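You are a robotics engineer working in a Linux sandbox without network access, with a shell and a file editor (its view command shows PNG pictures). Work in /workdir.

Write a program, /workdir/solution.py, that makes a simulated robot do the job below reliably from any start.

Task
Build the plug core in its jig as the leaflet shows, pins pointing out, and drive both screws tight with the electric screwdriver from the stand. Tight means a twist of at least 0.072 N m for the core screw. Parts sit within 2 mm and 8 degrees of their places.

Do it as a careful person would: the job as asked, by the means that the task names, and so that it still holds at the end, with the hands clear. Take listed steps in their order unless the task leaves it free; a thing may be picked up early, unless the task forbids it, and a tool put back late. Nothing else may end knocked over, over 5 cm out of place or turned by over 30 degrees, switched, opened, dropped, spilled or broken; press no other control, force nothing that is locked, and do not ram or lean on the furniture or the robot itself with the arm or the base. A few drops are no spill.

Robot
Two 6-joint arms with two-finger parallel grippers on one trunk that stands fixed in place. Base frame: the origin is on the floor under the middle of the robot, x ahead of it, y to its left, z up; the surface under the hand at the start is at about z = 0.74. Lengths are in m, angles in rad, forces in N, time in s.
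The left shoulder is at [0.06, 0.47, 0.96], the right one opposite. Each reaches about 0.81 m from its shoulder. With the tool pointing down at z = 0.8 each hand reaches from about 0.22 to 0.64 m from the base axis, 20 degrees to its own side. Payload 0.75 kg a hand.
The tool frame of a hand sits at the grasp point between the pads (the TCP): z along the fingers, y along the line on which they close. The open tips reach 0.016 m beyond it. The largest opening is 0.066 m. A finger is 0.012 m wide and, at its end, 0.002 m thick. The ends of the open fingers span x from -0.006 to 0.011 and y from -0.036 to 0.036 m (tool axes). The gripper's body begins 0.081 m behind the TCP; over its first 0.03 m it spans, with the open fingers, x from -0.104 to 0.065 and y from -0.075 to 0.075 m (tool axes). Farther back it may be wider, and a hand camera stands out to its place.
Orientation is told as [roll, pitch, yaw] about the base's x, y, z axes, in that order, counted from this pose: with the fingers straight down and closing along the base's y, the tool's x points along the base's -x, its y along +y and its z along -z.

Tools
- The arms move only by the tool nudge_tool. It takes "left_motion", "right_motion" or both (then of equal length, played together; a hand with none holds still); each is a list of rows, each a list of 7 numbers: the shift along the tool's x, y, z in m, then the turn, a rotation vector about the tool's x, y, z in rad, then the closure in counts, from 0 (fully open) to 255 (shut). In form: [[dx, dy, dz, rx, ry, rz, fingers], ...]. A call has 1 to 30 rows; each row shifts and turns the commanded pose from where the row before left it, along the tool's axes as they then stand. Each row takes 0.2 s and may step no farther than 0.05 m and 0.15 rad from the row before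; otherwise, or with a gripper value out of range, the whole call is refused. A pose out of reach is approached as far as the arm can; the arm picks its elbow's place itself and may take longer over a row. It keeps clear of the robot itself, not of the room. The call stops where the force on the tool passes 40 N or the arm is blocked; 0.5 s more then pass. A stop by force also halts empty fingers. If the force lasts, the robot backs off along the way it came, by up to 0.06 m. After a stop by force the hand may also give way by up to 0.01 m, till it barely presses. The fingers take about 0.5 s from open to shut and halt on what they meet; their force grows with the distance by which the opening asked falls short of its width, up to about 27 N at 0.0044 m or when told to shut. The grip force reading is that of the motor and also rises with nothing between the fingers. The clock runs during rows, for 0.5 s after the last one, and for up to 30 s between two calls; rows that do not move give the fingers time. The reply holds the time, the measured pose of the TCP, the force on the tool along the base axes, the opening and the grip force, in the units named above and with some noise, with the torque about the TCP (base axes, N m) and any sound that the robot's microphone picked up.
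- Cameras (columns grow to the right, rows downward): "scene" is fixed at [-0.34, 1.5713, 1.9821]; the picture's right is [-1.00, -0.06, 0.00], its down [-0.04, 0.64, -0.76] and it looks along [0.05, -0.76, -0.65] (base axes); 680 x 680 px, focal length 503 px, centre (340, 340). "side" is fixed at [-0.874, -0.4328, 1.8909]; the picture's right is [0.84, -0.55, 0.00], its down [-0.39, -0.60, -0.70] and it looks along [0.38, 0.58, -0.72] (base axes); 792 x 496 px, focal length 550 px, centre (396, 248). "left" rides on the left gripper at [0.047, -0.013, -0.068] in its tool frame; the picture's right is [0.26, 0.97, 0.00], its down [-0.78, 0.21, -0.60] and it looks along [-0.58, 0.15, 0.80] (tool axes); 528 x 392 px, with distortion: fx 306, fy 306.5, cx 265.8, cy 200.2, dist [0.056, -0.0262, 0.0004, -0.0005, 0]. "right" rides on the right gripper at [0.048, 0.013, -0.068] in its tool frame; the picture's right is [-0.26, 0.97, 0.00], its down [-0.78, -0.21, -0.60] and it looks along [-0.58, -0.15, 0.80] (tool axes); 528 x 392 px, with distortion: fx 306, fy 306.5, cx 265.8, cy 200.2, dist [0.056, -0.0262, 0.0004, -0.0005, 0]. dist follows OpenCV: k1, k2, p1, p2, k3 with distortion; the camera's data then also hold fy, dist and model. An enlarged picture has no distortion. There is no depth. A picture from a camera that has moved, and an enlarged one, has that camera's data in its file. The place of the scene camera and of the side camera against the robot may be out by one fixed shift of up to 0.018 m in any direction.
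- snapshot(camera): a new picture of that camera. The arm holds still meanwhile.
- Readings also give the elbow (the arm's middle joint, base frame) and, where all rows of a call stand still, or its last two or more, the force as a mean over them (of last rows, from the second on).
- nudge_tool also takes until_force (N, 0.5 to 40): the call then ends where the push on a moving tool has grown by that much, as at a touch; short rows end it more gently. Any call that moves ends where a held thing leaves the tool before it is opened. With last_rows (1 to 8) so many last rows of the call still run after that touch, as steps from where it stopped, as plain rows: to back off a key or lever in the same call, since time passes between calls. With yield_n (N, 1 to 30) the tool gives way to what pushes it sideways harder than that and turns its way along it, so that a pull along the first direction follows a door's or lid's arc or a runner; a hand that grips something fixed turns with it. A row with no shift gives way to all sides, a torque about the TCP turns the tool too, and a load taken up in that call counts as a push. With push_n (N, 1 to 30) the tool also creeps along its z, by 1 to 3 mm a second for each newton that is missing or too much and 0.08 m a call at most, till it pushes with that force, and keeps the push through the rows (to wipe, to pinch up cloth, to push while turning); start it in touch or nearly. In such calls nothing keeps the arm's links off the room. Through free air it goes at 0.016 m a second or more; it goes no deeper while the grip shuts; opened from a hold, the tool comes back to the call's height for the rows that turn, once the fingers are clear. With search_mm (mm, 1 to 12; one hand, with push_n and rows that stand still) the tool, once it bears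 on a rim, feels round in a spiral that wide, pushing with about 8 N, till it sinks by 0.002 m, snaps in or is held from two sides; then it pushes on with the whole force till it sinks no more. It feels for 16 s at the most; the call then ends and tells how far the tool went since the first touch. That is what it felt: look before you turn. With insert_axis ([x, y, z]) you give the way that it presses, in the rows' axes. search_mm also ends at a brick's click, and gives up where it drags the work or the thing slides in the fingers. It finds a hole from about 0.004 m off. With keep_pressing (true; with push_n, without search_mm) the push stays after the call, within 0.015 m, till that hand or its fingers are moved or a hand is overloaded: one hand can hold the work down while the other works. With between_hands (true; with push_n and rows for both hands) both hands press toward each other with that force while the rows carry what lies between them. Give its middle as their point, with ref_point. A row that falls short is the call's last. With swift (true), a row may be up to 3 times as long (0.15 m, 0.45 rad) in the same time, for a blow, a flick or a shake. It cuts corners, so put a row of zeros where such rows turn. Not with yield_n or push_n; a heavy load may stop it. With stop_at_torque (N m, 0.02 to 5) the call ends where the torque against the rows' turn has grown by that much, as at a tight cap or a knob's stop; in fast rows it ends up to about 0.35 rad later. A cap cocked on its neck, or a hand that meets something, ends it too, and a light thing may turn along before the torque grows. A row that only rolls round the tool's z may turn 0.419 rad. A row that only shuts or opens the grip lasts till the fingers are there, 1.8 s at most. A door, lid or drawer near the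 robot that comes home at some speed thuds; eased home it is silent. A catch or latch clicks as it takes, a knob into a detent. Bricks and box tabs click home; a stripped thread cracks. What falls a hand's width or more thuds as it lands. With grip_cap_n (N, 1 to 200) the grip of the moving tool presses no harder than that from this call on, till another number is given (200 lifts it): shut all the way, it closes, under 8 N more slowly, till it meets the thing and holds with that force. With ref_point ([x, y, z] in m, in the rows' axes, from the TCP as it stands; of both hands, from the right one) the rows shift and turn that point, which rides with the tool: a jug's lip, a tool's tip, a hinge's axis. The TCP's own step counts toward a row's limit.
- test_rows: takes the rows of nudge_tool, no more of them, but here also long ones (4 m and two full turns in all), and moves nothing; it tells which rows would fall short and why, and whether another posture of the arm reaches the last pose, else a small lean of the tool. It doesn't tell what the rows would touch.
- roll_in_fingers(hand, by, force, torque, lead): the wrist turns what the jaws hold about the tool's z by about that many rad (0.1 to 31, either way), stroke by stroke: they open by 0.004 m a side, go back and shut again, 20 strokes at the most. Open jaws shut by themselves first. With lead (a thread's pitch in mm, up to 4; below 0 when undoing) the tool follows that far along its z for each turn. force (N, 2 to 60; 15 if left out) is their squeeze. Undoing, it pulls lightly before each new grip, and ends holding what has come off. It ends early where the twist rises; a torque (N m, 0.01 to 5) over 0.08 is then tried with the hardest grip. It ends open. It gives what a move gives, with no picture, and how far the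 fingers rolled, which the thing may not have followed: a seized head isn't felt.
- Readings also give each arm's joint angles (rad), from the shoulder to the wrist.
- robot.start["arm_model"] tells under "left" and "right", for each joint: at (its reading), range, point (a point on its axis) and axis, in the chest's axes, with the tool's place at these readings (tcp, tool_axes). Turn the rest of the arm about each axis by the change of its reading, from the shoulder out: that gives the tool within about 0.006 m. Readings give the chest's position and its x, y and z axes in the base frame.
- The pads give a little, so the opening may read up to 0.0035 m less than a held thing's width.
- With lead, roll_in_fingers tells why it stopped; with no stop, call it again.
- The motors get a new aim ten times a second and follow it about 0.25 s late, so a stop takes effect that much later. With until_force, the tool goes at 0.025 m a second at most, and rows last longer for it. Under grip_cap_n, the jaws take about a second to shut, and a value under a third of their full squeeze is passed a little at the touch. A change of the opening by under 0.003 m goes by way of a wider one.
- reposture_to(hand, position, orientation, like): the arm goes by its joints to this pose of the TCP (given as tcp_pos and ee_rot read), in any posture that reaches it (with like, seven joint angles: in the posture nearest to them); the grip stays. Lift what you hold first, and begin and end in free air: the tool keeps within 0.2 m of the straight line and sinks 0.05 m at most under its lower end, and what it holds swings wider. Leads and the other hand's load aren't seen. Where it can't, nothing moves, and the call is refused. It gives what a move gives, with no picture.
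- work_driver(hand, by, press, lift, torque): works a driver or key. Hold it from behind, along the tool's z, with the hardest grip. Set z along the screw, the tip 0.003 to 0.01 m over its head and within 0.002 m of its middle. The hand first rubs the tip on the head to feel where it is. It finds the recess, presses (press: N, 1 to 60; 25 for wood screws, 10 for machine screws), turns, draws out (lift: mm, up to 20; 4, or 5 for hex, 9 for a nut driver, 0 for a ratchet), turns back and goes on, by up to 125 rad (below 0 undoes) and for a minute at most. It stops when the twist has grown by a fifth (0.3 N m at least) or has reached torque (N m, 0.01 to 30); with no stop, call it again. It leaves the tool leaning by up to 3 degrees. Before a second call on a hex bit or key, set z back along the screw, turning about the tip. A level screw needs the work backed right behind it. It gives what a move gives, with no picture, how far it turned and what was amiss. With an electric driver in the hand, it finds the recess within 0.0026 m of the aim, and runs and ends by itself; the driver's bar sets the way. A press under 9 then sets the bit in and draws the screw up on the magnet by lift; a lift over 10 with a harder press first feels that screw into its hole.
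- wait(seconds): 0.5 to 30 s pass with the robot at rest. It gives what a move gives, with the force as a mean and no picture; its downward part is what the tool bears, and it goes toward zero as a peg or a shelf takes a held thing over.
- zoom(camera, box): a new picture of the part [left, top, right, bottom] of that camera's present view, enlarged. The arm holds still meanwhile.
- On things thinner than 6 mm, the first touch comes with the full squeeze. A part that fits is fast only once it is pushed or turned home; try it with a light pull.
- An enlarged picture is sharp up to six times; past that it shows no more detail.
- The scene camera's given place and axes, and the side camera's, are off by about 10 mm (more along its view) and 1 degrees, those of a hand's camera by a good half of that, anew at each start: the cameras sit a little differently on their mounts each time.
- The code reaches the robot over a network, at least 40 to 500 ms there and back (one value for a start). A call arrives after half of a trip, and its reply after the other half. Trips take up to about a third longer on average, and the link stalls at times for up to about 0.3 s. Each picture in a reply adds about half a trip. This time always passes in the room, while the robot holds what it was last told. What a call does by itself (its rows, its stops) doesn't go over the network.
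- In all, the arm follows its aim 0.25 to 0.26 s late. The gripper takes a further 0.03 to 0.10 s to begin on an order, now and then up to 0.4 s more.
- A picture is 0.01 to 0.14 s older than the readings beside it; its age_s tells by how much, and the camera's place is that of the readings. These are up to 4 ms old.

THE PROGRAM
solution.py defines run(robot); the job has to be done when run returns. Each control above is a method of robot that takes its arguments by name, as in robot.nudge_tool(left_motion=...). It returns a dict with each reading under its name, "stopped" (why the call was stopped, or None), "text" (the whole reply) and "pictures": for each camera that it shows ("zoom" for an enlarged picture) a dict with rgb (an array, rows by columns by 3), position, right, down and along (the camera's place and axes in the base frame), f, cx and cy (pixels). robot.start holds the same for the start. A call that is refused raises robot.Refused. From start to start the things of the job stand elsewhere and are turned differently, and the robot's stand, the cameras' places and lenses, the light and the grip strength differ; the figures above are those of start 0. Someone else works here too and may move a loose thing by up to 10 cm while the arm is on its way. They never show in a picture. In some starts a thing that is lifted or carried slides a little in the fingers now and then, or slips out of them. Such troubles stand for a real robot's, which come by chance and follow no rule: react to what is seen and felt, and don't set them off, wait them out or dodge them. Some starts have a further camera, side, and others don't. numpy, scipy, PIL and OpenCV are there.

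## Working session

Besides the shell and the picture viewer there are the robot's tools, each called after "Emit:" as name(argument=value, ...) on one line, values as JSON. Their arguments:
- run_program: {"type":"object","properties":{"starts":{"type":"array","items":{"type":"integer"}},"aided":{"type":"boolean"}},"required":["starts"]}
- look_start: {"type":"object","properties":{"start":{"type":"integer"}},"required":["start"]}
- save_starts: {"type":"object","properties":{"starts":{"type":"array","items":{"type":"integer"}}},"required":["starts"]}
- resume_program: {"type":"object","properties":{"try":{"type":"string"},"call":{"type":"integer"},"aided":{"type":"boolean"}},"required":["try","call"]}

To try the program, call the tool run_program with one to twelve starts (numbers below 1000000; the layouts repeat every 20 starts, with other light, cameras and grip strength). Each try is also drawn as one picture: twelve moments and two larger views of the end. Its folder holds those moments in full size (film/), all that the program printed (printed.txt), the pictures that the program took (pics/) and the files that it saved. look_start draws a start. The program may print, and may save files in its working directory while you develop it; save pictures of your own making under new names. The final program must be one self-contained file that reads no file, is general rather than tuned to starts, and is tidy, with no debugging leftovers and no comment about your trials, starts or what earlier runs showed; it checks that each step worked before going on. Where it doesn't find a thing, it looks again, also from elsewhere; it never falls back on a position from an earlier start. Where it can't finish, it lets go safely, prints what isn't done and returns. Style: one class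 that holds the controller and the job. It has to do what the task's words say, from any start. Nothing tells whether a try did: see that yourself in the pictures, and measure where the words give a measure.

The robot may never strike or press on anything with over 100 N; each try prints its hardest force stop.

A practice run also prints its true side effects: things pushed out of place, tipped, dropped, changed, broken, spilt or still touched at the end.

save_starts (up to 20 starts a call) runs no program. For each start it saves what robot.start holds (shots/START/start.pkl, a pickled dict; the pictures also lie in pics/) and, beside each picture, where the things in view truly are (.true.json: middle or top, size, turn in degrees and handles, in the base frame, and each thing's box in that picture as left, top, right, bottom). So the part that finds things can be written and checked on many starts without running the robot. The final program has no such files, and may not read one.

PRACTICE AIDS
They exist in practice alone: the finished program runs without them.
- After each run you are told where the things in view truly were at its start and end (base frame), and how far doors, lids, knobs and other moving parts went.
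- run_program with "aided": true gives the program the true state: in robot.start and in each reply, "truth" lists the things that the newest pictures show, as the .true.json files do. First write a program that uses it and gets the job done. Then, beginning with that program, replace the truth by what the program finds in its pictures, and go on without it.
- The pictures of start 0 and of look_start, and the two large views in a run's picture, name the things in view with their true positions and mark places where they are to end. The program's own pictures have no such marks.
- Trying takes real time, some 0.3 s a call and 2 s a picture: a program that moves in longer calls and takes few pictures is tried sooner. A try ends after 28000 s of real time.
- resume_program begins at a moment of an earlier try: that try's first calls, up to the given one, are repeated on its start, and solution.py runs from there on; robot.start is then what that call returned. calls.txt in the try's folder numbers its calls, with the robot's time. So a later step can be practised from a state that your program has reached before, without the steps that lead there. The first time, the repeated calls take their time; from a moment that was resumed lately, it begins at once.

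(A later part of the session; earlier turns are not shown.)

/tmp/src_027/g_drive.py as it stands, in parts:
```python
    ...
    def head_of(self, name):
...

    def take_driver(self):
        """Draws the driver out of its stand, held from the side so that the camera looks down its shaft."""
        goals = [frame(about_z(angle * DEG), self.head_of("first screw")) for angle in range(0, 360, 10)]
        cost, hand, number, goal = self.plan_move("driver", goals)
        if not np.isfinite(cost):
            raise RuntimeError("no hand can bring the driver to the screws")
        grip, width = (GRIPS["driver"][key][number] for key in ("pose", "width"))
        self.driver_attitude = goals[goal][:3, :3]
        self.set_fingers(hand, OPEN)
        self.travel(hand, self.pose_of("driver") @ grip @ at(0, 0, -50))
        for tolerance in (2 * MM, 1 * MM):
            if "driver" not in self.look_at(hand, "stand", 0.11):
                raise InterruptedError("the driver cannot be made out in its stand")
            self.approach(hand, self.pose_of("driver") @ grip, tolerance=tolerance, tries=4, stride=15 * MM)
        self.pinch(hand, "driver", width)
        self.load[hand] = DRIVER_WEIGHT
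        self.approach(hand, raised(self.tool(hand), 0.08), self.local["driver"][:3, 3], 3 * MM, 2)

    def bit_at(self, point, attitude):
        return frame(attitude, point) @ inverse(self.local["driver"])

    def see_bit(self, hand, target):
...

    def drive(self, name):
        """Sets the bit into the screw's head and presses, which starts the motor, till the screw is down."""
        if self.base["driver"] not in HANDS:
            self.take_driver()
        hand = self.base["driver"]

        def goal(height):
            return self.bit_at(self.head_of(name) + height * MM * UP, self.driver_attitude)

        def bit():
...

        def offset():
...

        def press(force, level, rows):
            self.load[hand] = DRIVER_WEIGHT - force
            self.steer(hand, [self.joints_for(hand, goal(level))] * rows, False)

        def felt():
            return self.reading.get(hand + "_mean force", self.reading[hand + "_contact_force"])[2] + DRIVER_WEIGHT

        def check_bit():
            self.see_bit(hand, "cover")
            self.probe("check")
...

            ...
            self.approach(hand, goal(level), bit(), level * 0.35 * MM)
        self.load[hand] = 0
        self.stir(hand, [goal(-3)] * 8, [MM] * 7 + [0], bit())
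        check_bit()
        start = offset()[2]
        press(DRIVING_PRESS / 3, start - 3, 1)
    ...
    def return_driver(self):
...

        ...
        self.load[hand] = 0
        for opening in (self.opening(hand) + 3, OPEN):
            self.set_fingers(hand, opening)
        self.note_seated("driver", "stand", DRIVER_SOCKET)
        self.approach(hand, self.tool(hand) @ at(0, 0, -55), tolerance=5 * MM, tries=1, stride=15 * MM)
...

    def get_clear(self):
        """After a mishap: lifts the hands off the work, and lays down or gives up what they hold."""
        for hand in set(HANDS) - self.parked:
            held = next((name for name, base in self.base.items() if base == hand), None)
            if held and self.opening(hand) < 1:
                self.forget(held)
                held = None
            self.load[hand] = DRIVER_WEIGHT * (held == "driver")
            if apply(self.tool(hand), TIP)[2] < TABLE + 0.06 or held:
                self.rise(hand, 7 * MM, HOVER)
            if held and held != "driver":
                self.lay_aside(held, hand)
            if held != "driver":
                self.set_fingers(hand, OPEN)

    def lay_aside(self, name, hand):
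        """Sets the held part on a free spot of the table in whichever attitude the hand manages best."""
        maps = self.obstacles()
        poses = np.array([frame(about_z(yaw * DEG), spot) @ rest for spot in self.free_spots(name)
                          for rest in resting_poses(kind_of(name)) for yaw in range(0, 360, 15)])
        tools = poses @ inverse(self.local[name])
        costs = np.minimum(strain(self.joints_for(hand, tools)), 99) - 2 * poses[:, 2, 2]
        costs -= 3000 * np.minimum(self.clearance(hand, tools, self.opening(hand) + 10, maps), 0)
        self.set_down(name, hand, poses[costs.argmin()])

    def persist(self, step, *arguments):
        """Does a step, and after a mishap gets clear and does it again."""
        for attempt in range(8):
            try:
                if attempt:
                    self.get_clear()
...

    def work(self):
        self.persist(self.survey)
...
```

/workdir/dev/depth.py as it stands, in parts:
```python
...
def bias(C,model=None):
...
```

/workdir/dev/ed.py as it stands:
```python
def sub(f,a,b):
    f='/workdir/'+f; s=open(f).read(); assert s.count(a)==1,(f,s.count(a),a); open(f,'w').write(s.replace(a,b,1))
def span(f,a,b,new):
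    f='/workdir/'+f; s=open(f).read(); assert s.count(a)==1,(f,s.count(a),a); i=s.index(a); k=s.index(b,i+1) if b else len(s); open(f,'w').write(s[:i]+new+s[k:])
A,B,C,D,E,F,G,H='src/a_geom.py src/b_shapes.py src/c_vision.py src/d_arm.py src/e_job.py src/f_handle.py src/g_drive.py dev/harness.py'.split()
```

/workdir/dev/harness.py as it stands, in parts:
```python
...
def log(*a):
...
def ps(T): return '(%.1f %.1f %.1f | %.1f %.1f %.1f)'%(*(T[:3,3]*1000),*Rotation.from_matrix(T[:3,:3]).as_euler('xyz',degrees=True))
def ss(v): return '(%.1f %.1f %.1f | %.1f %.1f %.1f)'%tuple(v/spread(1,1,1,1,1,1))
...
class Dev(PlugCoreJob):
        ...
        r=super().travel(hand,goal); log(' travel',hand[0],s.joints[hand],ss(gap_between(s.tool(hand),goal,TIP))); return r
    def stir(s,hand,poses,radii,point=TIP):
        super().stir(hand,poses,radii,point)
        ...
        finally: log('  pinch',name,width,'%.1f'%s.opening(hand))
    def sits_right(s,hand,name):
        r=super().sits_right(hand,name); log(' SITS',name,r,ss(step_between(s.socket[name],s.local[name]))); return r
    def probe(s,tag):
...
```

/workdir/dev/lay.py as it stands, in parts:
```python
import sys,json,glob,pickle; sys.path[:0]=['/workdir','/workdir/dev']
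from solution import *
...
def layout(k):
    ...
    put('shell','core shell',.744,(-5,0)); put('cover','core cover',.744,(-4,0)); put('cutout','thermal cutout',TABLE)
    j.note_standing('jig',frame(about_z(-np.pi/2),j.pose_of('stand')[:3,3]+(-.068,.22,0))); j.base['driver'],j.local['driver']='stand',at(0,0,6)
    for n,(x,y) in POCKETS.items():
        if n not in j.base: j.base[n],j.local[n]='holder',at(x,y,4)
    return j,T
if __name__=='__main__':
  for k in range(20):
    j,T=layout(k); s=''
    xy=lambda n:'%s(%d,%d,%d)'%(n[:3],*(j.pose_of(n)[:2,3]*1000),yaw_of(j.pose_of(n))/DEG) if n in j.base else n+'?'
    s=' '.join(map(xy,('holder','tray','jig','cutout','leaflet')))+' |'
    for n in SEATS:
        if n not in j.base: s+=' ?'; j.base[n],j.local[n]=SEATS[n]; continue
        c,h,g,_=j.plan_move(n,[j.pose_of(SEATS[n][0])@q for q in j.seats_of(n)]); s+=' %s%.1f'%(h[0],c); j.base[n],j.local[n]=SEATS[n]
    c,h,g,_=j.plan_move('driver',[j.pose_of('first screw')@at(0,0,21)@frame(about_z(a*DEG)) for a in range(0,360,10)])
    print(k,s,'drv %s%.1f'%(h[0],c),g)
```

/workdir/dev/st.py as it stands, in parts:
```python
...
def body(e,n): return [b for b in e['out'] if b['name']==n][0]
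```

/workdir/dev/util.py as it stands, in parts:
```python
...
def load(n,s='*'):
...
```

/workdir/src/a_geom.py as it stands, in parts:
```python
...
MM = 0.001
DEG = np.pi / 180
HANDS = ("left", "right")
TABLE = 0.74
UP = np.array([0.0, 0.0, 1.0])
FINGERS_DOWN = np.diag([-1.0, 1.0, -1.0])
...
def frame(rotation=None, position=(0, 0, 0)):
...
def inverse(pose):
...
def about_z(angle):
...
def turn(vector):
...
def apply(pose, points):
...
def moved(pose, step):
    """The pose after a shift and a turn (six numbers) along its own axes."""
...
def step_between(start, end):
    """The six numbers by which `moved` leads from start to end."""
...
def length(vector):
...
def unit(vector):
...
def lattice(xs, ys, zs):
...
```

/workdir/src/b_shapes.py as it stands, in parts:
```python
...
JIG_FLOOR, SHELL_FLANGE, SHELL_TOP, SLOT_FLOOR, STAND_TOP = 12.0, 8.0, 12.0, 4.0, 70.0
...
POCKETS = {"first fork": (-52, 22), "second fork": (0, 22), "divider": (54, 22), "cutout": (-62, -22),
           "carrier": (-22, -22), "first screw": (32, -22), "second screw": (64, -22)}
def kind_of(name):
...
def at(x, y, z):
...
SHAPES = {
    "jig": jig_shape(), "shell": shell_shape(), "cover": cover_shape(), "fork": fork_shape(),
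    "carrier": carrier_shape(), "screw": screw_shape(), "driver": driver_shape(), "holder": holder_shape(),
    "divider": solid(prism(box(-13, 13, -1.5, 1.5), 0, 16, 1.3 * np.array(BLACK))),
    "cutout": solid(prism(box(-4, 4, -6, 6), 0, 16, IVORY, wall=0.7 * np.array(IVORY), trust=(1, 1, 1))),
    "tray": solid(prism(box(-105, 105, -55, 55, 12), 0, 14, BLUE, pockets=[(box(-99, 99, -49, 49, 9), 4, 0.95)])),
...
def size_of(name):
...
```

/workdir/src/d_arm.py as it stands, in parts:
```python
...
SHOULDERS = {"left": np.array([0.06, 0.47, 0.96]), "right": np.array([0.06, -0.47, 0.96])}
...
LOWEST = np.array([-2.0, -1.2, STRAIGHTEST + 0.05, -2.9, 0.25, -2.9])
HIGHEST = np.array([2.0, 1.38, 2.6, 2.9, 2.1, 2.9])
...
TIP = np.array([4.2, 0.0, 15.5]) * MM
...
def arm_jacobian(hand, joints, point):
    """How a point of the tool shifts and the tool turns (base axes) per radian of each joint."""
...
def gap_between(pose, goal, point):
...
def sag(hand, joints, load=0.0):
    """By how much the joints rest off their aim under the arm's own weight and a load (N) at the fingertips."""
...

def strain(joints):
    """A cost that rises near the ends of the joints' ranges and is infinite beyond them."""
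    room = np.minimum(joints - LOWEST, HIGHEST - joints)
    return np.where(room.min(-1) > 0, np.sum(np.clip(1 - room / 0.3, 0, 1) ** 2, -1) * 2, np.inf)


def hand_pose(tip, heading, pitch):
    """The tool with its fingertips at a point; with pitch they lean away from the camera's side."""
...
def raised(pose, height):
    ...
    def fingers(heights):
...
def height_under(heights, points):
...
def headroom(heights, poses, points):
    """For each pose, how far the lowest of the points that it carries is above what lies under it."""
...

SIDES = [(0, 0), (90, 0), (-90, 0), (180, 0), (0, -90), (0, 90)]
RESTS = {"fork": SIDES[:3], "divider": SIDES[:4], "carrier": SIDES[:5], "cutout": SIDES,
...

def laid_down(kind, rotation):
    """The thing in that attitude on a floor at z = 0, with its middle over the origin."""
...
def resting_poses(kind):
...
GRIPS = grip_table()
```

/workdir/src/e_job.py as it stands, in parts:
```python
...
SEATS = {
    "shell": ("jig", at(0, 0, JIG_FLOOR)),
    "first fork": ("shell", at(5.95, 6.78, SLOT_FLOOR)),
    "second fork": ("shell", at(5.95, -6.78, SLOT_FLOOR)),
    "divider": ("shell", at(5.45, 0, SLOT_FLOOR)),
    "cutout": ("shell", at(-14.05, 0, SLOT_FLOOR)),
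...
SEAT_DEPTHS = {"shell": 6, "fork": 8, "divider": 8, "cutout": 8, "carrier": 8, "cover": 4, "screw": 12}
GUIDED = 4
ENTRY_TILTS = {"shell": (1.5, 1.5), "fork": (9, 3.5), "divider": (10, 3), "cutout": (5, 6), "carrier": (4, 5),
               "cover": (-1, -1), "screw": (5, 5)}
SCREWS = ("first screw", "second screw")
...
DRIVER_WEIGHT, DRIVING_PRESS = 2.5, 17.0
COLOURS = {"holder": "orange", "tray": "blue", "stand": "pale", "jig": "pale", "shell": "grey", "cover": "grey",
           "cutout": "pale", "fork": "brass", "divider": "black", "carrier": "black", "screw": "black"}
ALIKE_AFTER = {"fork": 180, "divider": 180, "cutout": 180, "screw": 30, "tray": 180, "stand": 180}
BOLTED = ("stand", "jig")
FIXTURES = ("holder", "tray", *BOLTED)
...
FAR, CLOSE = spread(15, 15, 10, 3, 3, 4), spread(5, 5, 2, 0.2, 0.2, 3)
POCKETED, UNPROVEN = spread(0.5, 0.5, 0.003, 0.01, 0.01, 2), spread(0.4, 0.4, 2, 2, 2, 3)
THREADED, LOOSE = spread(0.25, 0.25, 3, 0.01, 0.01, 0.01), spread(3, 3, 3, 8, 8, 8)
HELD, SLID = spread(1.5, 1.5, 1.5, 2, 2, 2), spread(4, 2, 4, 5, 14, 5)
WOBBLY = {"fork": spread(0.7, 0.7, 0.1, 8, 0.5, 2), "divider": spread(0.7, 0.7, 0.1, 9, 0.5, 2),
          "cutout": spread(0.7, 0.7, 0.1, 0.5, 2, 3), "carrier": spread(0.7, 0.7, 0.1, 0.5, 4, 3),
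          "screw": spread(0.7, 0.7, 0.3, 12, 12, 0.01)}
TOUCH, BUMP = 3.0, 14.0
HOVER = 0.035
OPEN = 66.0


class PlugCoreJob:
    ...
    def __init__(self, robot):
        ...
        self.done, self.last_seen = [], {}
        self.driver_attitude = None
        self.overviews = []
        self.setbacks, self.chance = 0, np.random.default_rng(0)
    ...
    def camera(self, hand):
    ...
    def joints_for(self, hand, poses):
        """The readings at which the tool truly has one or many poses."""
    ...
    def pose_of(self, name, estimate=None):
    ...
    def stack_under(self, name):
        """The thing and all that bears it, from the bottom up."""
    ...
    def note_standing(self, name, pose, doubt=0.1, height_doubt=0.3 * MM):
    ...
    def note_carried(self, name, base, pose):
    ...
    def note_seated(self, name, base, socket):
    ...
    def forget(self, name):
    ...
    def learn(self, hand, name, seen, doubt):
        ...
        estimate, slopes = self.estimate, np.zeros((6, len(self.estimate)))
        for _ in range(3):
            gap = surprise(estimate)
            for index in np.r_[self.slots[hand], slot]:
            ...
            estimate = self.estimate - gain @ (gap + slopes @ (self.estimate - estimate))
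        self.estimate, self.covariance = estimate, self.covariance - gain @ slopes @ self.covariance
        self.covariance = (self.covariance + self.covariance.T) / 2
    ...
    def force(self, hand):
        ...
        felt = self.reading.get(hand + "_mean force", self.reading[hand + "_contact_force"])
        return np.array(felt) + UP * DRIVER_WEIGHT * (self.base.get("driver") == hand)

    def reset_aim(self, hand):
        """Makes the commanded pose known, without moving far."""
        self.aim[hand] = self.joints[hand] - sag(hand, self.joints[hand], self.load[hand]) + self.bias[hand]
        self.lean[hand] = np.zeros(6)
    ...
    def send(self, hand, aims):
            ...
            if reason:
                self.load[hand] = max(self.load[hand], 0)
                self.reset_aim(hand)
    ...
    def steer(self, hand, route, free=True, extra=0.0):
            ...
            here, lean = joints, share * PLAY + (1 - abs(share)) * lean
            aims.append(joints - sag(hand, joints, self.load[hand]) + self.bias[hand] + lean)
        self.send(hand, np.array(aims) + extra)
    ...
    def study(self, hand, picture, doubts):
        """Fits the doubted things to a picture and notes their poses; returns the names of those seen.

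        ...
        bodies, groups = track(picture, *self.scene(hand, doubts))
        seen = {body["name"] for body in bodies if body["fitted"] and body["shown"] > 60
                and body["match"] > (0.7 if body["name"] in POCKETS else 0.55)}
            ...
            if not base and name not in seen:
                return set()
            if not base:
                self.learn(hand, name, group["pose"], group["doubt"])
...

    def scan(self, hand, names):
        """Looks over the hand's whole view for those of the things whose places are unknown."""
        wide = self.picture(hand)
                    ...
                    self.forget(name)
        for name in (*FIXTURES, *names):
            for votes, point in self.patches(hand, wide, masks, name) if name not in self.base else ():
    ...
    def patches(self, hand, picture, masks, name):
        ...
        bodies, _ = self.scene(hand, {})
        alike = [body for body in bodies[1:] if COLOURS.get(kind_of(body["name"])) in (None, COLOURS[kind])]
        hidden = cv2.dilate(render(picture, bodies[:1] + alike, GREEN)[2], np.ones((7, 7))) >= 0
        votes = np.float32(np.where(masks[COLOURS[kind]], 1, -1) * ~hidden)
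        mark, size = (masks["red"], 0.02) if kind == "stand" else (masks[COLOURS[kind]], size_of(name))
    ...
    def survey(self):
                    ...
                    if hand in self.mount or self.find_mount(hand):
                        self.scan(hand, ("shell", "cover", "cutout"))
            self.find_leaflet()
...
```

```bash
cd /workdir && grep -h "pinch" runs/027_*/log.txt | awk '{print $(NF-2),$(NF-1),$NF}' | sort | uniq | tr '\n' ';' ; cat > src/f_handle.py <<'EOF'

    def middle_of(self, name):
        return apply(self.pose_of(name), SHAPES[kind_of(name)]["points"].mean(0))

    def doubt_of(self, name):
        base = self.base[name]
        if self.socket[name] is None:
            return CLOSE if not base else HELD if base in HANDS else LOOSE
        return WOBBLY[kind_of(name)] if base == "holder" else THREADED if base == "cover" else POCKETED

    def doubts_about(self, hand, name):
        """How far the thing may be off, with all that it stands in or bears, and what the hand holds."""
        bottoms = (self.stack_under(name)[0], hand)
        stacks = sorted((self.stack_under(other) for other in self.base), key=len)
        return {stack[-1]: self.doubt_of(stack[-1]) for stack in stacks if stack[0] in bottoms}

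    def look_at(self, hand, name, radius=0.035):
        return self.study(hand, self.picture(hand, self.middle_of(name), radius), self.doubts_about(hand, name))

    def sees_held(self, name, beside, centre, radius):
        """Measures a held thing and what is beside it in one picture; it may have slid in the fingers."""
        hand = self.base[name]
        for width in (radius, radius + 0.03):
            picture = self.picture(hand, centre, width)
            seen = self.study(hand, picture, self.doubts_about(hand, beside))
            if seen.get(name, 0) < 0.85:
                seen = self.study(hand, picture, {**self.doubts_about(hand, beside), name: SLID})
            if name in seen and beside in seen:
                return True
        return False

    def views_of(self, point, distance, pitches=(-15, 0, -30, -45)):
        """Hands and poses from which a camera sees the point, the easiest first, each from another side."""
        maps, views = self.obstacles(), []
        for hand in self.mount:
            bearing = np.arctan2(*(point - SHOULDERS[hand])[1::-1])
            spot = apply(self.mount[hand], unit(np.array([0, -0.2, 1])) * distance)
            angles = lattice(np.arange(-150, 151, 30), pitches, [0])[:, :2]
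            poses = np.array([hand_pose(point, bearing + side * DEG, pitch * DEG) @ frame(None, TIP - spot)
                              for side, pitch in angles])
            sight = np.linspace(self.mount[hand][:3, 3], spot, 20)
            costs = strain(self.joints_for(hand, poses)) + np.sum(((angles - (0, pitches[0])) / (120, 40)) ** 2, 1)
            costs += 3 * (headroom(maps[1], poses, sight) < -0.025) + self.variety(len(costs))
            costs[self.clearance(hand, poses, OPEN, maps[1:]) < 0.012] = np.inf
            views += [(cost, hand, pose) for cost, pose in zip(costs, poses) if np.isfinite(cost)]
        chosen = []
        for _, hand, pose in sorted(views, key=lambda view: view[0]):
            if all(length((pose @ self.mount[hand] - other @ self.mount[by])[:3, 3]) > 0.45 * distance
                   for by, other in chosen):
                chosen.append((hand, pose))
        return chosen

    def find(self, name):
        """Looks for a thing all over the bench, beginning where it was last seen."""
        if name in self.base:
            return
        for other in ("shell", "cover"):
            if name in ("shell", "cover", "tray") and self.base.get(other, True) is None:
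                self.forget(other)
        near = self.last_seen.setdefault(name, np.array([0.4, 0, TABLE]))
        spots = lattice((0.26, 0.41, 0.56, 0.68), np.arange(-0.375, 0.4, 0.15), [TABLE])
        spots = sorted(spots[self.on_bench(spots, -0.03)], key=lambda spot: length(spot - near))
        for point, count in [(np.r_[near[:2], TABLE], 4)] + [(spot, 1) for spot in spots]:
            for hand, pose in (self.views_of(point, 0.22) or self.views_of(point, 0.36, (0, 15, -15)))[:count]:
                self.travel(hand, pose)
                self.scan(hand, name)
                if name in self.base:
                    return
        self.setbacks += 3
        raise InterruptedError(f"the {name} is nowhere to be seen")

    def look_into_holder(self):
        """Notes which of the small parts are in the holder's pockets."""
        self.find("holder")
        for hand, pose in self.views_of(self.middle_of("holder"), 0.19)[:3]:
            wanted = [name for name in POCKETS if name not in self.base]
            if not wanted:
                break
            self.travel(hand, pose)
            picture = self.picture(hand, self.middle_of("holder"), 0.08)
            if not self.study(hand, picture, {"holder": FAR}):
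                self.forget("holder")
                raise InterruptedError("the holder is not where it was")
            for name in wanted:
                self.note_seated(name, "holder", at(*POCKETS[name], SLOT_FLOOR))
            seen = self.study(hand, picture, self.doubts_about(hand, "holder"))
            for name in set(wanted) - set(seen):
                self.forget(name)

    def locate(self, name):
        """Makes sure that the places of a part and of all that stands round it are known."""
        for fixture in FIXTURES:
            self.find(fixture)
        if name in POCKETS and name not in self.base:
            if self.prop_near(self.last_seen.setdefault(name, self.middle_of("holder")), 0) == "holder":
                self.look_into_holder()
        self.find(name)

    # ------------------------------------------------------------ planning

    def variety(self, count):
        """Costs drawn by chance, so that what has gone wrong is tried in another way."""
        return max(self.setbacks - 1, 0) * self.chance.random(count)

    def goals_of(self, name):
        """The poses to which a thing must be brought: far enough into its seat to be let go, or onto a screw."""
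        if name == "driver":
            return [frame(about_z(angle * DEG), self.head_of(SCREWS[0])) for angle in range(0, 360, 10)]
        base, seat = SEATS[name]
        seat = raised(self.pose_of(base) @ seat, (SEAT_DEPTHS[kind_of(name)] - GUIDED) * MM)
        return [seat @ symmetry for symmetry in symmetries(kind_of(name))]

    def reach_costs(self, hand, tools, widths, maps, slack=0.0):
        """The cost of each pose of the tool round a thing of that width; tight room for the fingers costs extra."""
        costs = sum(strain(self.joints_for(hand, frame(None, height * UP) @ tools), 10 * slack) for height in (0, HOVER))
        for width in np.unique(widths):
            for gap, penalty in ((1, np.inf), (5, np.inf), (10, 1.3), (16, 0.7)):
                rows = (widths == width) & np.isfinite(costs)
                if rows.any():
                    costs[rows] += np.where(self.clearance(hand, tools[rows], width + gap, maps) > -slack, 0, penalty)
        return costs

    def grip_costs(self, name, pose, maps):
        """Costs and joints for every grip of every hand on the thing at that pose."""
        table = GRIPS[kind_of(name)]
        tools = pose @ table["pose"]
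        costs = [table["cost"] / 2 + self.reach_costs(hand, tools, table["width"], maps) for hand in self.mount]
        return np.concatenate(costs), np.vstack([self.joints_for(hand, tools) for hand in self.mount])

    def free_spots(self, name):
        """Points on the table with the most room round them, near where both arms reach."""
        room = cv2.distanceTransform(np.uint8(self.obstacles(name)[0] < TABLE + MM), cv2.DIST_L2, 3) * MM
        spots = lattice(np.arange(0.24, 0.6, 0.01), np.arange(-0.36, 0.36, 0.01), [TABLE])
        spots = spots[self.on_bench(spots, 0.04 + size_of(name) / 2)]
        scores = np.minimum(height_under(room, spots), size_of(name) / 2 + 0.04) - 0.1 * length(spots[:, :2] - (0.36, 0))
        chosen = []
        for _ in range(4):
            chosen.append(spots[scores.argmax()])
            scores[length(spots - chosen[-1]) < 0.07] = -np.inf
        return chosen

    def stopovers(self, name, rests):
        """Poses on the table in those attitudes; what it costs to go on from each of them, and with each grip."""
        maps = self.obstacles(name)
        stops = [frame(about_z(yaw * DEG), spot) @ rest
                 for rest, spot, yaw in itertools.product(rests, self.free_spots(name), range(0, 360, 30))]
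        there = np.array([self.grip_costs(name, stop, maps)[0] for stop in stops])
        with_grip = np.min([self.grip_costs(name, goal, maps)[0] for goal in self.goals_of(name)], 0)
        for _ in range(3):
            from_stop = np.min(there + with_grip, 1)
            with_grip = np.minimum(with_grip, DETOUR + np.min(there + from_stop[:, None], 0))
        return stops, from_stop, with_grip

    def plan_grip(self, name):
        """Hand, grip and width by which a thing gets to its goal, if need be set down and taken anew on the way."""
        maps, table = self.obstacles(name), GRIPS[kind_of(name)]
        placing, ends = map(np.array, zip(*[self.grip_costs(name, goal, maps) for goal in self.goals_of(name)]))
        for leeway in (1 * MM, 3.5 * MM):
            taking, start = self.grip_costs(name, raised(self.pose_of(name), leeway), maps)
            costs = taking + np.min(placing + wrist_turn(name, start, ends), 0)
            if costs.min() > DETOUR + 4 and np.isfinite(taking.min()) and name != "driver":
                costs = taking + self.stopovers(name, resting_poses(kind_of(name)))[2]
            if np.isfinite(costs.min()):
                hand, grip = divmod(np.argmin(costs + self.variety(len(costs))), len(table["cost"]))
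                return list(self.mount)[hand], table["pose"][grip], table["width"][grip]
        self.forget(name)
        raise InterruptedError(f"no hand can get at the {name}")

    def easiest(self, name, goals, costs=0.0, slack=3 * MM):
        """The number of the pose to which the held thing is brought most easily; None if it gets to none."""
        hand = self.base[name]
        tools = np.array(goals) @ inverse(self.local[name])
        costs = (costs + self.reach_costs(hand, tools, np.full(len(tools), self.opening(hand)), self.obstacles(), slack)
                 + wrist_turn(name, self.joints[hand], self.joints_for(hand, tools)))
        return costs.argmin() if np.isfinite(costs.min()) else None

    # ------------------------------------------------------------ handling the parts

    def open_round(self, hand, name, pose, width, gaps):
        """Opens the fingers round a part by the widest of the gaps for which there is room at that pose."""
        maps = self.obstacles(name)
        roomy = [gap for gap in gaps if self.clearance(hand, pose[None], width + gap + 1, maps)[0] > -2.5 * MM]
        self.set_fingers(hand, width + max(roomy, default=gaps[0]))

    def pinch(self, hand, name, grip, width):
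        """Shuts the fingers on a thing, which their pads centre and set square."""
        self.set_fingers(hand, 0)
        if not -min(3.5, width / 2) < self.opening(hand) - width < 1.5:
            self.set_fingers(hand, max(self.opening(hand), width) + 6)
            raise InterruptedError(f"the fingers missed the {name}")
        off = step_between(self.pose_of(name) @ grip, self.tool(hand)) * (1, 0, 1, 0, 1, 0)
        self.note_carried(name, hand, self.tool(hand) @ inverse(moved(grip, off)))

    def rise(self, hand, gently, height):
        tool = self.tool(hand)
        self.approach(hand, raised(tool, gently), tolerance=2 * MM, stride=4 * MM, tries=1)
        self.approach(hand, raised(tool, height), tolerance=4 * MM, stride=HOVER, tries=1)

    def confirm(self, hand, name, radius):
        """Looks at a thing that is to be taken, and forgets its place if it is not there."""
        for width in (radius, 2 * radius):
            seen = self.look_at(hand, name, width)
            if name in seen:
                return
        self.forget(next(other for other in self.stack_under(name) if other not in (*seen, *BOLTED, *self.done)))
        raise InterruptedError(f"the {name} is not where it was")

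    def pick(self, name, hand, grip, width):
        def goal(height):
            return raised(self.pose_of(name) @ grip, height)

        self.set_fingers(hand, width + 24)
        self.travel(hand, goal(HOVER))
        for radius, height, tolerance in ((0.06, 16 * MM, 1.5 * MM), (0.035, 11 * MM, 0.8 * MM)):
            self.confirm(hand, name, radius)
            if np.isinf(self.reach_costs(hand, goal(3 * MM)[None], width, self.obstacles(name), 3 * MM)):
                raise InterruptedError(f"there is no room for that grip on the {name}")
            self.approach(hand, goal(height), tolerance=tolerance, stride=12 * MM, tries=4)
        self.open_round(hand, name, goal(0), width, (5, 7, 10, 15))
        to_the_floor = self.clearance(hand, goal(0)[None], width + 5, self.obstacles(name))[0] < 0.7 * MM
        self.lower(hand, goal(-4 * MM * to_the_floor))
        self.relax(hand)
        self.pinch(hand, name, grip, width)
        self.rise(hand, 9 * MM, HOVER)

    def let_go(self, name, hand):
        """Opens the fingers without letting the arm spring down or aside."""
        self.relax(hand)
        self.open_round(hand, name, self.tool(hand), self.opening(hand), (5, 7, 10))

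    def put_down(self, name, hand):
        """Sets the held part on the table so that it can be taken better, or else just as it hangs."""
        def goal(height):
            return raised(stops[choice], height) @ inverse(self.local[name])

        rests = [*resting_poses(kind_of(name)), laid_down(kind_of(name), FINGERS_DOWN @ self.local[name][:3, :3])]
        stops, costs, _ = self.stopovers(name, rests)
        costs = np.minimum(costs, 60)
        costs[-len(stops) // len(rests):] = 80
        for look in (True, False):
            choice = self.easiest(name, stops, costs, 2 * MM if look else 5 * MM)
            choice = self.easiest(name, stops, costs, 20 * MM) if choice is None else choice
            if choice is None:
                raise RuntimeError(f"the {name} cannot be set down")
            self.travel(hand, goal(HOVER))
            if look:
                self.scan(hand)
                self.sees_held(name, name, self.middle_of(name), 0.035)
        self.approach(hand, goal(6 * MM), tolerance=1.5 * MM, stride=12 * MM, tries=3)
        self.lower(hand, goal(-5 * MM))
        pose = self.pose_of(name)
        self.let_go(name, hand)
        self.note_standing(name, frame(stops[choice][:3, :3], (*pose[:2, 3], stops[choice][2, 3])), 5 * MM)
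        self.rise(hand, 9 * MM, HOVER)

    def stir(self, hand, poses, radii, point=TIP):
        """Leads the tool through poses while the wrist circles a point of it by the given radii."""
        angles = 1.15 * np.arange(len(poses))
        sideways = np.linalg.pinv(arm_jacobian(hand, self.joints[hand], point)[[0, 1, 5], 3:], 0.05)[:, :2]
        circles = np.c_[np.cos(angles), np.sin(angles)] * np.array(radii)[:, None] @ sideways.T
        self.steer(hand, self.joints_for(hand, np.array(poses)), False, np.pad(circles, ((0, 0), (3, 0))))

    def over_seat(self, name, level, slide=(0, 0), dip=(0, 0)):
        """The part's pose at a level (mm) over its seat, slid aside (mm) and dipped toward one corner."""
        base, seat = SEATS[name]
        tilt = np.array(ENTRY_TILTS[kind_of(name)]) * (-dip[1], dip[0]) * DEG
        return moved(self.pose_of(base) @ seat, np.r_[np.r_[slide, level] * MM, tilt, 0])

    def off_seat(self, name):
        return apply(inverse(self.over_seat(name, 0)), self.pose_of(name)[:3, 3]) / MM

    def feel_in(self, name, hand, dip):
        """Sets the held part on the rim of its seat with one corner dipping in, and slides it till it sinks."""
        def goal(*place):
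            return self.over_seat(name, *place) @ inverse(self.local[name])

        depth, corner, point = SEAT_DEPTHS[kind_of(name)], np.sign(dip), self.local[name][:3, 3]
        self.approach(hand, goal(depth + 4, -0.9 * corner, dip), point, 0.6 * MM, 4)
        self.lower(hand, goal(depth - 5, -0.9 * corner, dip), point)
        rim, push = self.off_seat(name)[2], np.zeros(2)
        for slide in (0, 0.5, 1, 1.5, 2, 2):
            off = self.off_seat(name)
            if off[2] < max(rim - 3, depth - 4.3):
                break
            push = np.clip(push + 0.6 * (slide * corner - off[:2]), -5, 5)
            self.load[hand] = np.clip(self.load[hand] - 0.5 * (TOUCH + 1 - self.force(hand)[2]), -4, 0)
            self.stir(hand, [goal(off[2] - 2, slide * corner + push, dip)] * 7, [0.8 * MM] * 6 + [0], point)
        self.load[hand] = 0
        levels = np.arange(depth - GUIDED + 1)
        free = self.clearance(hand, np.array([goal(level) for level in levels]), self.opening(hand), self.obstacles()) > 0
        self.lower(hand, goal(min(levels[free], default=levels[-1]) - 2, self.off_seat(name)[:2]), point)

    def insert(self, name, hand):
        """Puts the held part into its seat and lets go, unless that cannot be done the way it is held."""
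        def sees_it(radius):
            return self.sees_held(name, base, self.over_seat(name, depth + 8)[:3, 3], radius + size_of(name) / 3)

        base, depth = SEATS[name][0], SEAT_DEPTHS[kind_of(name)]
        choice = self.easiest(name, self.goals_of(name))
        if choice is None:
            return False
        self.local[name] = self.local[name] @ inverse(symmetries(kind_of(name))[choice])
        self.travel(hand, self.over_seat(name, HOVER / MM) @ inverse(self.local[name]))
        dips = lattice((1, -1, 0.3, -0.3), (1, -1, 0.3, -0.3), [0])[:, :2]
        costs = 10 * (2 - abs(dips).sum(1))
        seen = sees_it(0.05)
        for _ in range(5):
            choice = self.easiest(name, [self.over_seat(name, depth - GUIDED, dip=dip) for dip in dips], costs)
            if choice is None or not seen:
                break
            costs[choice] += 9
            above = self.over_seat(name, depth + 10, dip=dips[choice])
            self.approach(hand, above @ inverse(self.local[name]), self.local[name][:3, 3], 1.5 * MM, 3, 15 * MM)
            if not sees_it(0.03):
                break
            self.feel_in(name, hand, dips[choice])
            sees_it(0.03)
            if self.off_seat(name)[2] < depth - 2.3:
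                self.let_go(name, hand)
                self.note_seated(name, *SEATS[name])
                self.rise(hand, 9 * MM, 25 * MM)
                self.set_fingers(hand, OPEN)
                return True
            self.relax(hand)
        return False

    def sits_right(self, hand, name):
        picture = self.picture(hand, self.middle_of(name), 0.045)
        self.local[name] = self.socket[name]
        seen = self.study(hand, picture, {**self.doubts_about(hand, name), name: UNPROVEN})
        off = step_between(self.socket[name], self.local[name])
        self.local[name] = self.socket[name]
        return name in seen and length(off[:3]) < 1.8 * MM and length(off[3:5 if name in SCREWS else 6]) < 9 * DEG

    def check_seat(self, name, hand):
        """Makes sure that a part sits home, looking at it aslant and if need be from several sides."""
        if unit(self.camera(hand)[:3, 3] - self.middle_of(name))[2] < np.cos(18 * DEG) and self.sits_right(hand, name):
            return
        for hand, pose in self.views_of(self.middle_of(name), 0.14, (10, 0, 25))[:3]:
            self.travel(hand, pose)
            if self.sits_right(hand, name):
                return
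        picture = self.picture(hand, self.middle_of(name), 0.045)
        if self.study(hand, picture, {**self.doubts_about(hand, name), name: LOOSE}).get(name, 0) > 0.7:
            self.note_carried(name, self.base[name], self.pose_of(name))
        else:
            self.forget(name)
        raise InterruptedError(f"the {name} does not sit right")

    def fit(self, name):
        """Brings a part from wherever it is into its seat."""
        for _ in range(5):
            if self.base.get(name) not in HANDS:
                self.locate(name)
                self.pick(name, *self.plan_grip(name))
            hand = self.base[name]
            if self.insert(name, hand):
                return self.check_seat(name, hand)
            self.put_down(name, hand)
        raise InterruptedError(f"the {name} does not go in")
EOF
cd dev && python - <<'EOF'
from ed import *
sub(D,'''def strain(joints):
    """A cost that rises near the ends of the joints' ranges and is infinite beyond them."""
    room = np.minimum(joints - LOWEST, HIGHEST - joints)
    return np.where(room.min(-1) > 0, np.sum(np.clip(1 - room / 0.3, 0, 1) ** 2, -1) * 2, np.inf)
''','''def strain(joints, slack=0.0):
    """A cost that rises near the ends of the joints' ranges and is infinite beyond them."""
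    room = np.minimum(joints - LOWEST, HIGHEST - joints)
    return np.where(room.min(-1) > -min(slack, 0.03), 2 * np.sum(np.maximum(1 - room / 0.3, 0) ** 2, -1), np.inf)


def wrist_turn(name, start, end):
    """The cost of turning the wrist between two postures; the driver must not be swung over."""
    return (end - start) ** 2 @ (0, 0, 0, 1 if name == "driver" else 0.02, 0, 0.01)
''')
sub(D,'''def laid_down(''','''def symmetries(kind):
    """The moves after which a thing is the same as before."""
    flips = [np.eye(4)] + [frame(turn((np.pi, 0, 0)), 16 * MM * UP)] * (kind in ("divider", "cutout"))
    return [frame(about_z(angle * DEG)) @ flip for flip in flips for angle in range(0, 360, ALIKE_AFTER.get(kind, 360))]


def laid_down(''')
al='ALIKE_AFTER = {"fork": 180, "divider": 180, "cutout": 180, "screw": 30, "tray": 180, "stand": 180}\n'
sub(E,al,'')
sub(D,'SIDES = [(0, 0)',al+'SIDES = [(0, 0)')
sub(E,'''           "cutout": "pale", "fork": "brass", "divider": "black", "carrier": "black", "screw": "black"}''','''           "cutout": "pale", "fork": "brass", "divider": "black", "carrier": "black", "screw": "black",
           "driver": "black"}''')
sub(E,'HOVER = 0.035\n','HOVER = 0.035\nDETOUR = 8.0\n')
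sub(E,'''        self.driver_attitude = None
''','')
sub(E,'''returns the names of those seen.''','''returns how well those seen match.''')
sub(E,'''seen = {body["name"] for body in bodies''','''seen = {body["name"]: body["match"] for body in bodies''')
sub(E,'''                return set()
''','''                return {}
''')
sub(E,'''    def scan(self, hand, names):
        """Looks over the hand's whole view for those of the things whose places are unknown."""''','''    def scan(self, hand, *names):
        """Looks over the hand's whole view for the large things and those named, if their places are unknown."""''')
sub(E,'''for name in (*FIXTURES, *names):''','''for name in dict.fromkeys((*FIXTURES, "shell", "cover", *names)):''')
sub(E,'''self.scan(hand, ("shell", "cover", "cutout"))''','''self.scan(hand, "cutout")''')
sub(E,'''        alike = [body for body in bodies[1:] if COLOURS.get(kind_of(body["name"])) in (None, COLOURS[kind])]
''','''        alike = [body for body in bodies[1:]
                 if body["name"] in ("driver", "leaflet") or COLOURS[kind_of(body["name"])] == COLOURS[kind]]
''')
span(E,'''        for _ in range(3):
            gap = surprise(estimate)''','''        self.estimate, self.covariance = estimate''','''        for first in (True, False, False):
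            gap = surprise(estimate)
            for index in np.r_[self.slots[hand], slot]:
                slopes[:, index] = (surprise(estimate + 1e-5 * (np.arange(len(estimate)) == index)) - gap) / 1e-5
            if first:
                self.oddness = gap @ np.linalg.solve(slopes @ self.covariance @ slopes.T + noise, gap)
                if self.oddness > 25 and name not in BOLTED:
                    self.covariance[slot, slot] += np.square([30 * MM, 30 * MM, 0, 20 * DEG])
            gain = self.covariance @ slopes.T @ np.linalg.inv(slopes @ self.covariance @ slopes.T + noise)
            estimate = self.estimate - gain @ (gap + slopes @ (self.estimate - estimate))
''')
# driver
span(G,'''    def take_driver(self):''','''    def drive(self, name):''','''    def take_driver(self):
        """Takes the driver from the side, so that the camera looks down its shaft."""
        self.locate("driver")
        hand, grip, width = self.plan_grip("driver")
        if self.socket["driver"] is None:
            return self.pick("driver", hand, grip, width)
        self.set_fingers(hand, OPEN)
        self.travel(hand, self.pose_of("driver") @ grip @ at(0, 0, -50))
        for tolerance in (2 * MM, 1 * MM):
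            if "driver" not in self.look_at(hand, "stand", 0.11):
                raise InterruptedError("the driver cannot be made out in its stand")
            self.approach(hand, self.pose_of("driver") @ grip, tolerance=tolerance, tries=4, stride=15 * MM)
        self.pinch(hand, "driver", grip, width)
        self.approach(hand, raised(self.tool(hand), 0.08), self.local["driver"][:3, 3], 3 * MM, 2)

    def see_bit(self, target):
        """Measures how the driver sits in the fingers and where the target is under its bit."""
        if not self.sees_held("driver", target, apply(self.pose_of("driver"), 0.06 * UP), 0.05):
            raise InterruptedError(f"the driver cannot be made out over the {target}")

''')
sub(G,'''        if self.base["driver"] not in HANDS:
            self.take_driver()
        hand = self.base["driver"]

        def goal(height):
            return self.bit_at(self.head_of(name) + height * MM * UP, self.driver_attitude)
''','''        if self.base.get("driver") not in HANDS:
            self.take_driver()
        hand, attitudes = self.base["driver"], self.goals_of("driver")
        choice = self.easiest("driver", attitudes, self.variety(len(attitudes)))
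        if choice is None:
            self.return_driver()
            raise InterruptedError("the driver does not get to the screws the way it is held")

        def goal(height):
            return frame(attitudes[choice][:3, :3], self.head_of(name) + height * MM * UP) @ inverse(self.local["driver"])
''')
sub(G,'''            self.load[hand] = DRIVER_WEIGHT - force
''','''            self.load[hand] = -force
''')
sub(G,'''            return self.reading.get(hand + "_mean force", self.reading[hand + "_contact_force"])[2] + DRIVER_WEIGHT
''','''            return self.force(hand)[2]
''')
s=open('/workdir/'+G).read().replace('self.see_bit(hand, ','self.see_bit('); open('/workdir/'+G,'w').write(s)
sub(G,'''        self.load[hand] = 0
        self.stir(hand, [goal(-3)]''','''        self.load[hand] = -2.5
        self.stir(hand, [goal(-3)]''')
sub(G,'''        self.load[hand] = 0
        for opening in (self.opening(hand) + 3, OPEN):
            self.set_fingers(hand, opening)
''','''        for opening in (self.opening(hand) + 3, OPEN):
            self.set_fingers(hand, opening)
''')
span(G,'''    def get_clear(self):''','''    def work(self):''','''    def get_clear(self):
        """After a mishap: lifts the hands off the work and notes what they have lost."""
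        for hand in set(HANDS) - self.parked:
            held = next((name for name, base in self.base.items() if base == hand), None)
            self.load[hand] = 0
            if apply(self.tool(hand), TIP)[2] < TABLE + 0.06 or held == "driver":
                self.rise(hand, 9 * MM, HOVER)
            if held:
                self.set_fingers(hand, 0)
            if held and self.opening(hand) < 1:
                self.forget(held)
            if held not in self.base:
                self.set_fingers(hand, OPEN)
            elif held != "driver" and self.setbacks % 3 == 0:
                self.put_down(held, hand)

    def persist(self, step, *arguments):
        """Does a step, and after a mishap gets clear and does it again."""
        self.setbacks = 0
        while self.setbacks < 12:
            try:
                if self.setbacks:
                    self.get_clear()
                return step(*arguments)
            except InterruptedError as mishap:
                print("Mishap:", mishap)
                self.setbacks += 1
        raise RuntimeError("too many mishaps in one step")

''')
sub(E,'''        return np.array(felt) + UP * DRIVER_WEIGHT * (self.base.get("driver") == hand)
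''','''        return np.array(felt) + UP * self.weight_in(hand)

    def weight_in(self, hand):
        return DRIVER_WEIGHT * (self.base.get("driver") == hand)

    def aim_for(self, hand, joints):
        """The aim at which the joints, friction aside, come to rest at those angles."""
        return joints - sag(hand, joints, self.load[hand] + self.weight_in(hand)) + self.bias[hand]
''')
sub(E,'''self.aim[hand] = self.joints[hand] - sag(hand, self.joints[hand], self.load[hand]) + self.bias[hand]''','''self.aim[hand] = self.aim_for(hand, self.joints[hand])''')
sub(E,'''aims.append(joints - sag(hand, joints, self.load[hand]) + self.bias[hand] + lean)''','''aims.append(self.aim_for(hand, joints) + lean)''')
sub(E,'''self.load[hand] = max(self.load[hand], 0)''','''self.load[hand] = 0''')
# harness
span(H,'''    def stir(s,hand''','''    def sits_right''','''    def where(s,hand):
        n=next((n for n,b in s.base.items() if b==hand and n in SEATS and SEATS[n][0] in s.base),None)
        return ss(step_between(s.over_seat(n,0),s.pose_of(n))) if n else ''
    def stir(s,hand,poses,radii,point=TIP):
        super().stir(hand,poses,radii,point); log('    stir',s.where(hand),s.force(hand),'%.1f'%s.load[hand])
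    def lower(s,hand,goal,point=TIP,*a,**k):
        n=NCALL[0]; r=super().lower(hand,goal,point,*a,**k); log('  lower',NCALL[0]-n,ss(gap_between(s.tool(hand),goal,point)),s.force(hand),s.where(hand)); return r
    def learn(s,*a):
        super().learn(*a)
        if s.oddness>25: log('  odd',a[1],'%.0f'%s.oddness)
    def plan_grip(s,name):
        t=time.process_time(); r=super().plan_grip(name); log('PLAN',name,r[0],ps(r[1]),r[2],'at',ps(s.pose_of(name)),s.base[name],'%.1fs'%(time.process_time()-t)); return r
    def put_down(s,name,hand):
        log('PUT DOWN',name); super().put_down(name,hand); log(' put at',ps(s.pose_of(name)))
    def feel_in(s,name,hand,dip):
        log(' FEEL',name,dip); return super().feel_in(name,hand,dip)
    def sees_held(s,name,*a):
        r=super().sees_held(name,*a); log('  held',r,s.where(s.base[name])); return r
    def pinch(s,hand,name,grip,width):
        try: super().pinch(hand,name,grip,width)
        finally: log('  pinch',name,width,'%.1f'%s.opening(hand))
''')
sub(H,'''log(' SITS',name,r,ss(step_between(s.socket[name],s.local[name])))''','''log(' SITS',name,r)''')
EOF
cd /workdir; ./mk full; python - <<'EOF'
import sys; sys.path[:0]=['/workdir/dev']
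s=open('/workdir/dev/lay.py').read()
s=s.replace("j.base['driver'],j.local['driver']='stand',at(0,0,6)","j.note_seated('driver','stand',at(0,0,6)); j.mount={'right':0,'left':0}").replace("j.base[n],j.local[n]='holder',at(x,y,4)","j.note_seated(n,'holder',at(x,y,4))")
s=s[:s.index("if __name__")]+'''if __name__=='__main__':
  import time
  for k in range(20):
    j,T=layout(k); s=''; t=time.time()
    for n in [*SEATS,'driver']:
        if n not in j.base: s+=' ?'; j.note_seated(n,*SEATS[n]); continue
        try:
            h,g,w=j.plan_grip(n); tool=j.pose_of(n)@g; j.joints[h]=j.joints_for(h,tool); j.note_carried(n,h,j.pose_of(n))
            s+=' %s%d/%d%s'%(h[0],w,np.arcsin(tool[2,0])/DEG,'*'*(j.easiest(n,j.goals_of(n)) is None))
        except InterruptedError as e: s+=' NONE'
        if n!='driver': j.note_seated(n,*SEATS[n])
    print(k,s,'%.0fs'%(time.time()-t))
'''
open('/workdir/dev/lay.py','w').write(s)
EOF
python dev/lay.py
```

```text
carrier 17 16.2;cover 50 49.2;cutout 12 11.0;divider 26 24.7;divider 26 24.9;divider 26 25.0;divider 26 25.2;divider 26 32.1;fork 22 20.4;fork 22 20.6;fork 22 20.7;fork 22 20.9;fork 22 21.1;screw 8.6 15.2;shell 50 40.6;shell 50 48.5;shell 50 48.8;shell 50 49.0;shell 50 49.1;shell 50 49.2;shell 50 57.6;shell 50 59.9;0  l50/12 l22/0 l22/0 l26/0 l12/0 l17/0 l50/0 l8/0 l8/0 r42/70 3s
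1  l50/6 l22/6 l22/18 l26/35 l12/6 l17/12 l50/6 l8/12 l8/24 r42/75 3s
2  l50/36 r22/35 r22/35 r26/42 r12/42 r17/29 l50/-29 r8/36 r8/30 r42/70 3s
3  l50/0 r22/18 r22/12 r26/12 r12/29 r17/6 l50/0 r8/12 r8/12 r42/70 3s
4  r50/24 r22/0 r22/0 r26/48 r12/6 r17/0 r50/0 r8/0 r8/0 r42/70 3s
5  l50/36 r22/12 r22/12 r26/48 r12/12 r17/6 r50/29 r8/12 r8/6 r42/70 3s
6  l50/12 r22/12 r22/12 r26/12 r12/12 r17/-6 l50/12 r8/12 r8/6 r42/70 3s
7  l50/0 r22/-18 r22/-12 r26/18 r12/18 r17/6 l50/0 r8/12 r8/12 r42/70 3s
8  l50/0 r22/-29 r22/18 r26/24 r12/29 r17/12 l50/-6 r8/24 r8/18 r42/70 3s
9  l50/18 r22/42 r22/35 r26/42 l12/12 r17/24 l50/24 r8/29 r8/24 r42/70 3s
10  l50/6 l22/29 l22/42 r3/40 l12/24 l17/29 l50/6 l8/29 l8/36 r42/70 3s
11  l24/12 r22/29 r22/24 r26/29 r12/29 r17/18 l50/6 r8/24 r8/18 r42/70 3s
12  l50/17 l22/29 l4/-29 r26/24* r12/24* r17/42 l50/24 l8/36 r8/36 r42/70 19s
13  l50/35 r22/48 r22/48 r3/40 r12/42 r17/29 l50/18 r8/29 r8/24 r42/70 3s
14  l50/6 l22/18 l22/29 l26/-35 r12/-35 l17/12 l50/0 l8/18 r8/24 r42/70 3s
15  l50/24 r22/24 r22/24 r26/18 r12/24 r17/18 l50/24 r8/29 r8/18 r42/70 3s
16  l50/0 l22/0 l22/6 r26/18 r8/6* NONE l50/0 l8/12 r8/12 r42/70 14s
17  l50/17 r22/18 r22/18 r26/24 r12/18 r17/18 l50/24 r8/24 r8/18 r42/70 3s
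18  l50/24 r22/24 r22/18 r26/42 l12/24 r17/18 l50/42 r8/29 r8/18 r42/70 3s
19  l50/42 r22/24 r22/18 r26/18 l12/-53 r17/18 l50/42 r8/24 r8/18 r42/70 3s
```

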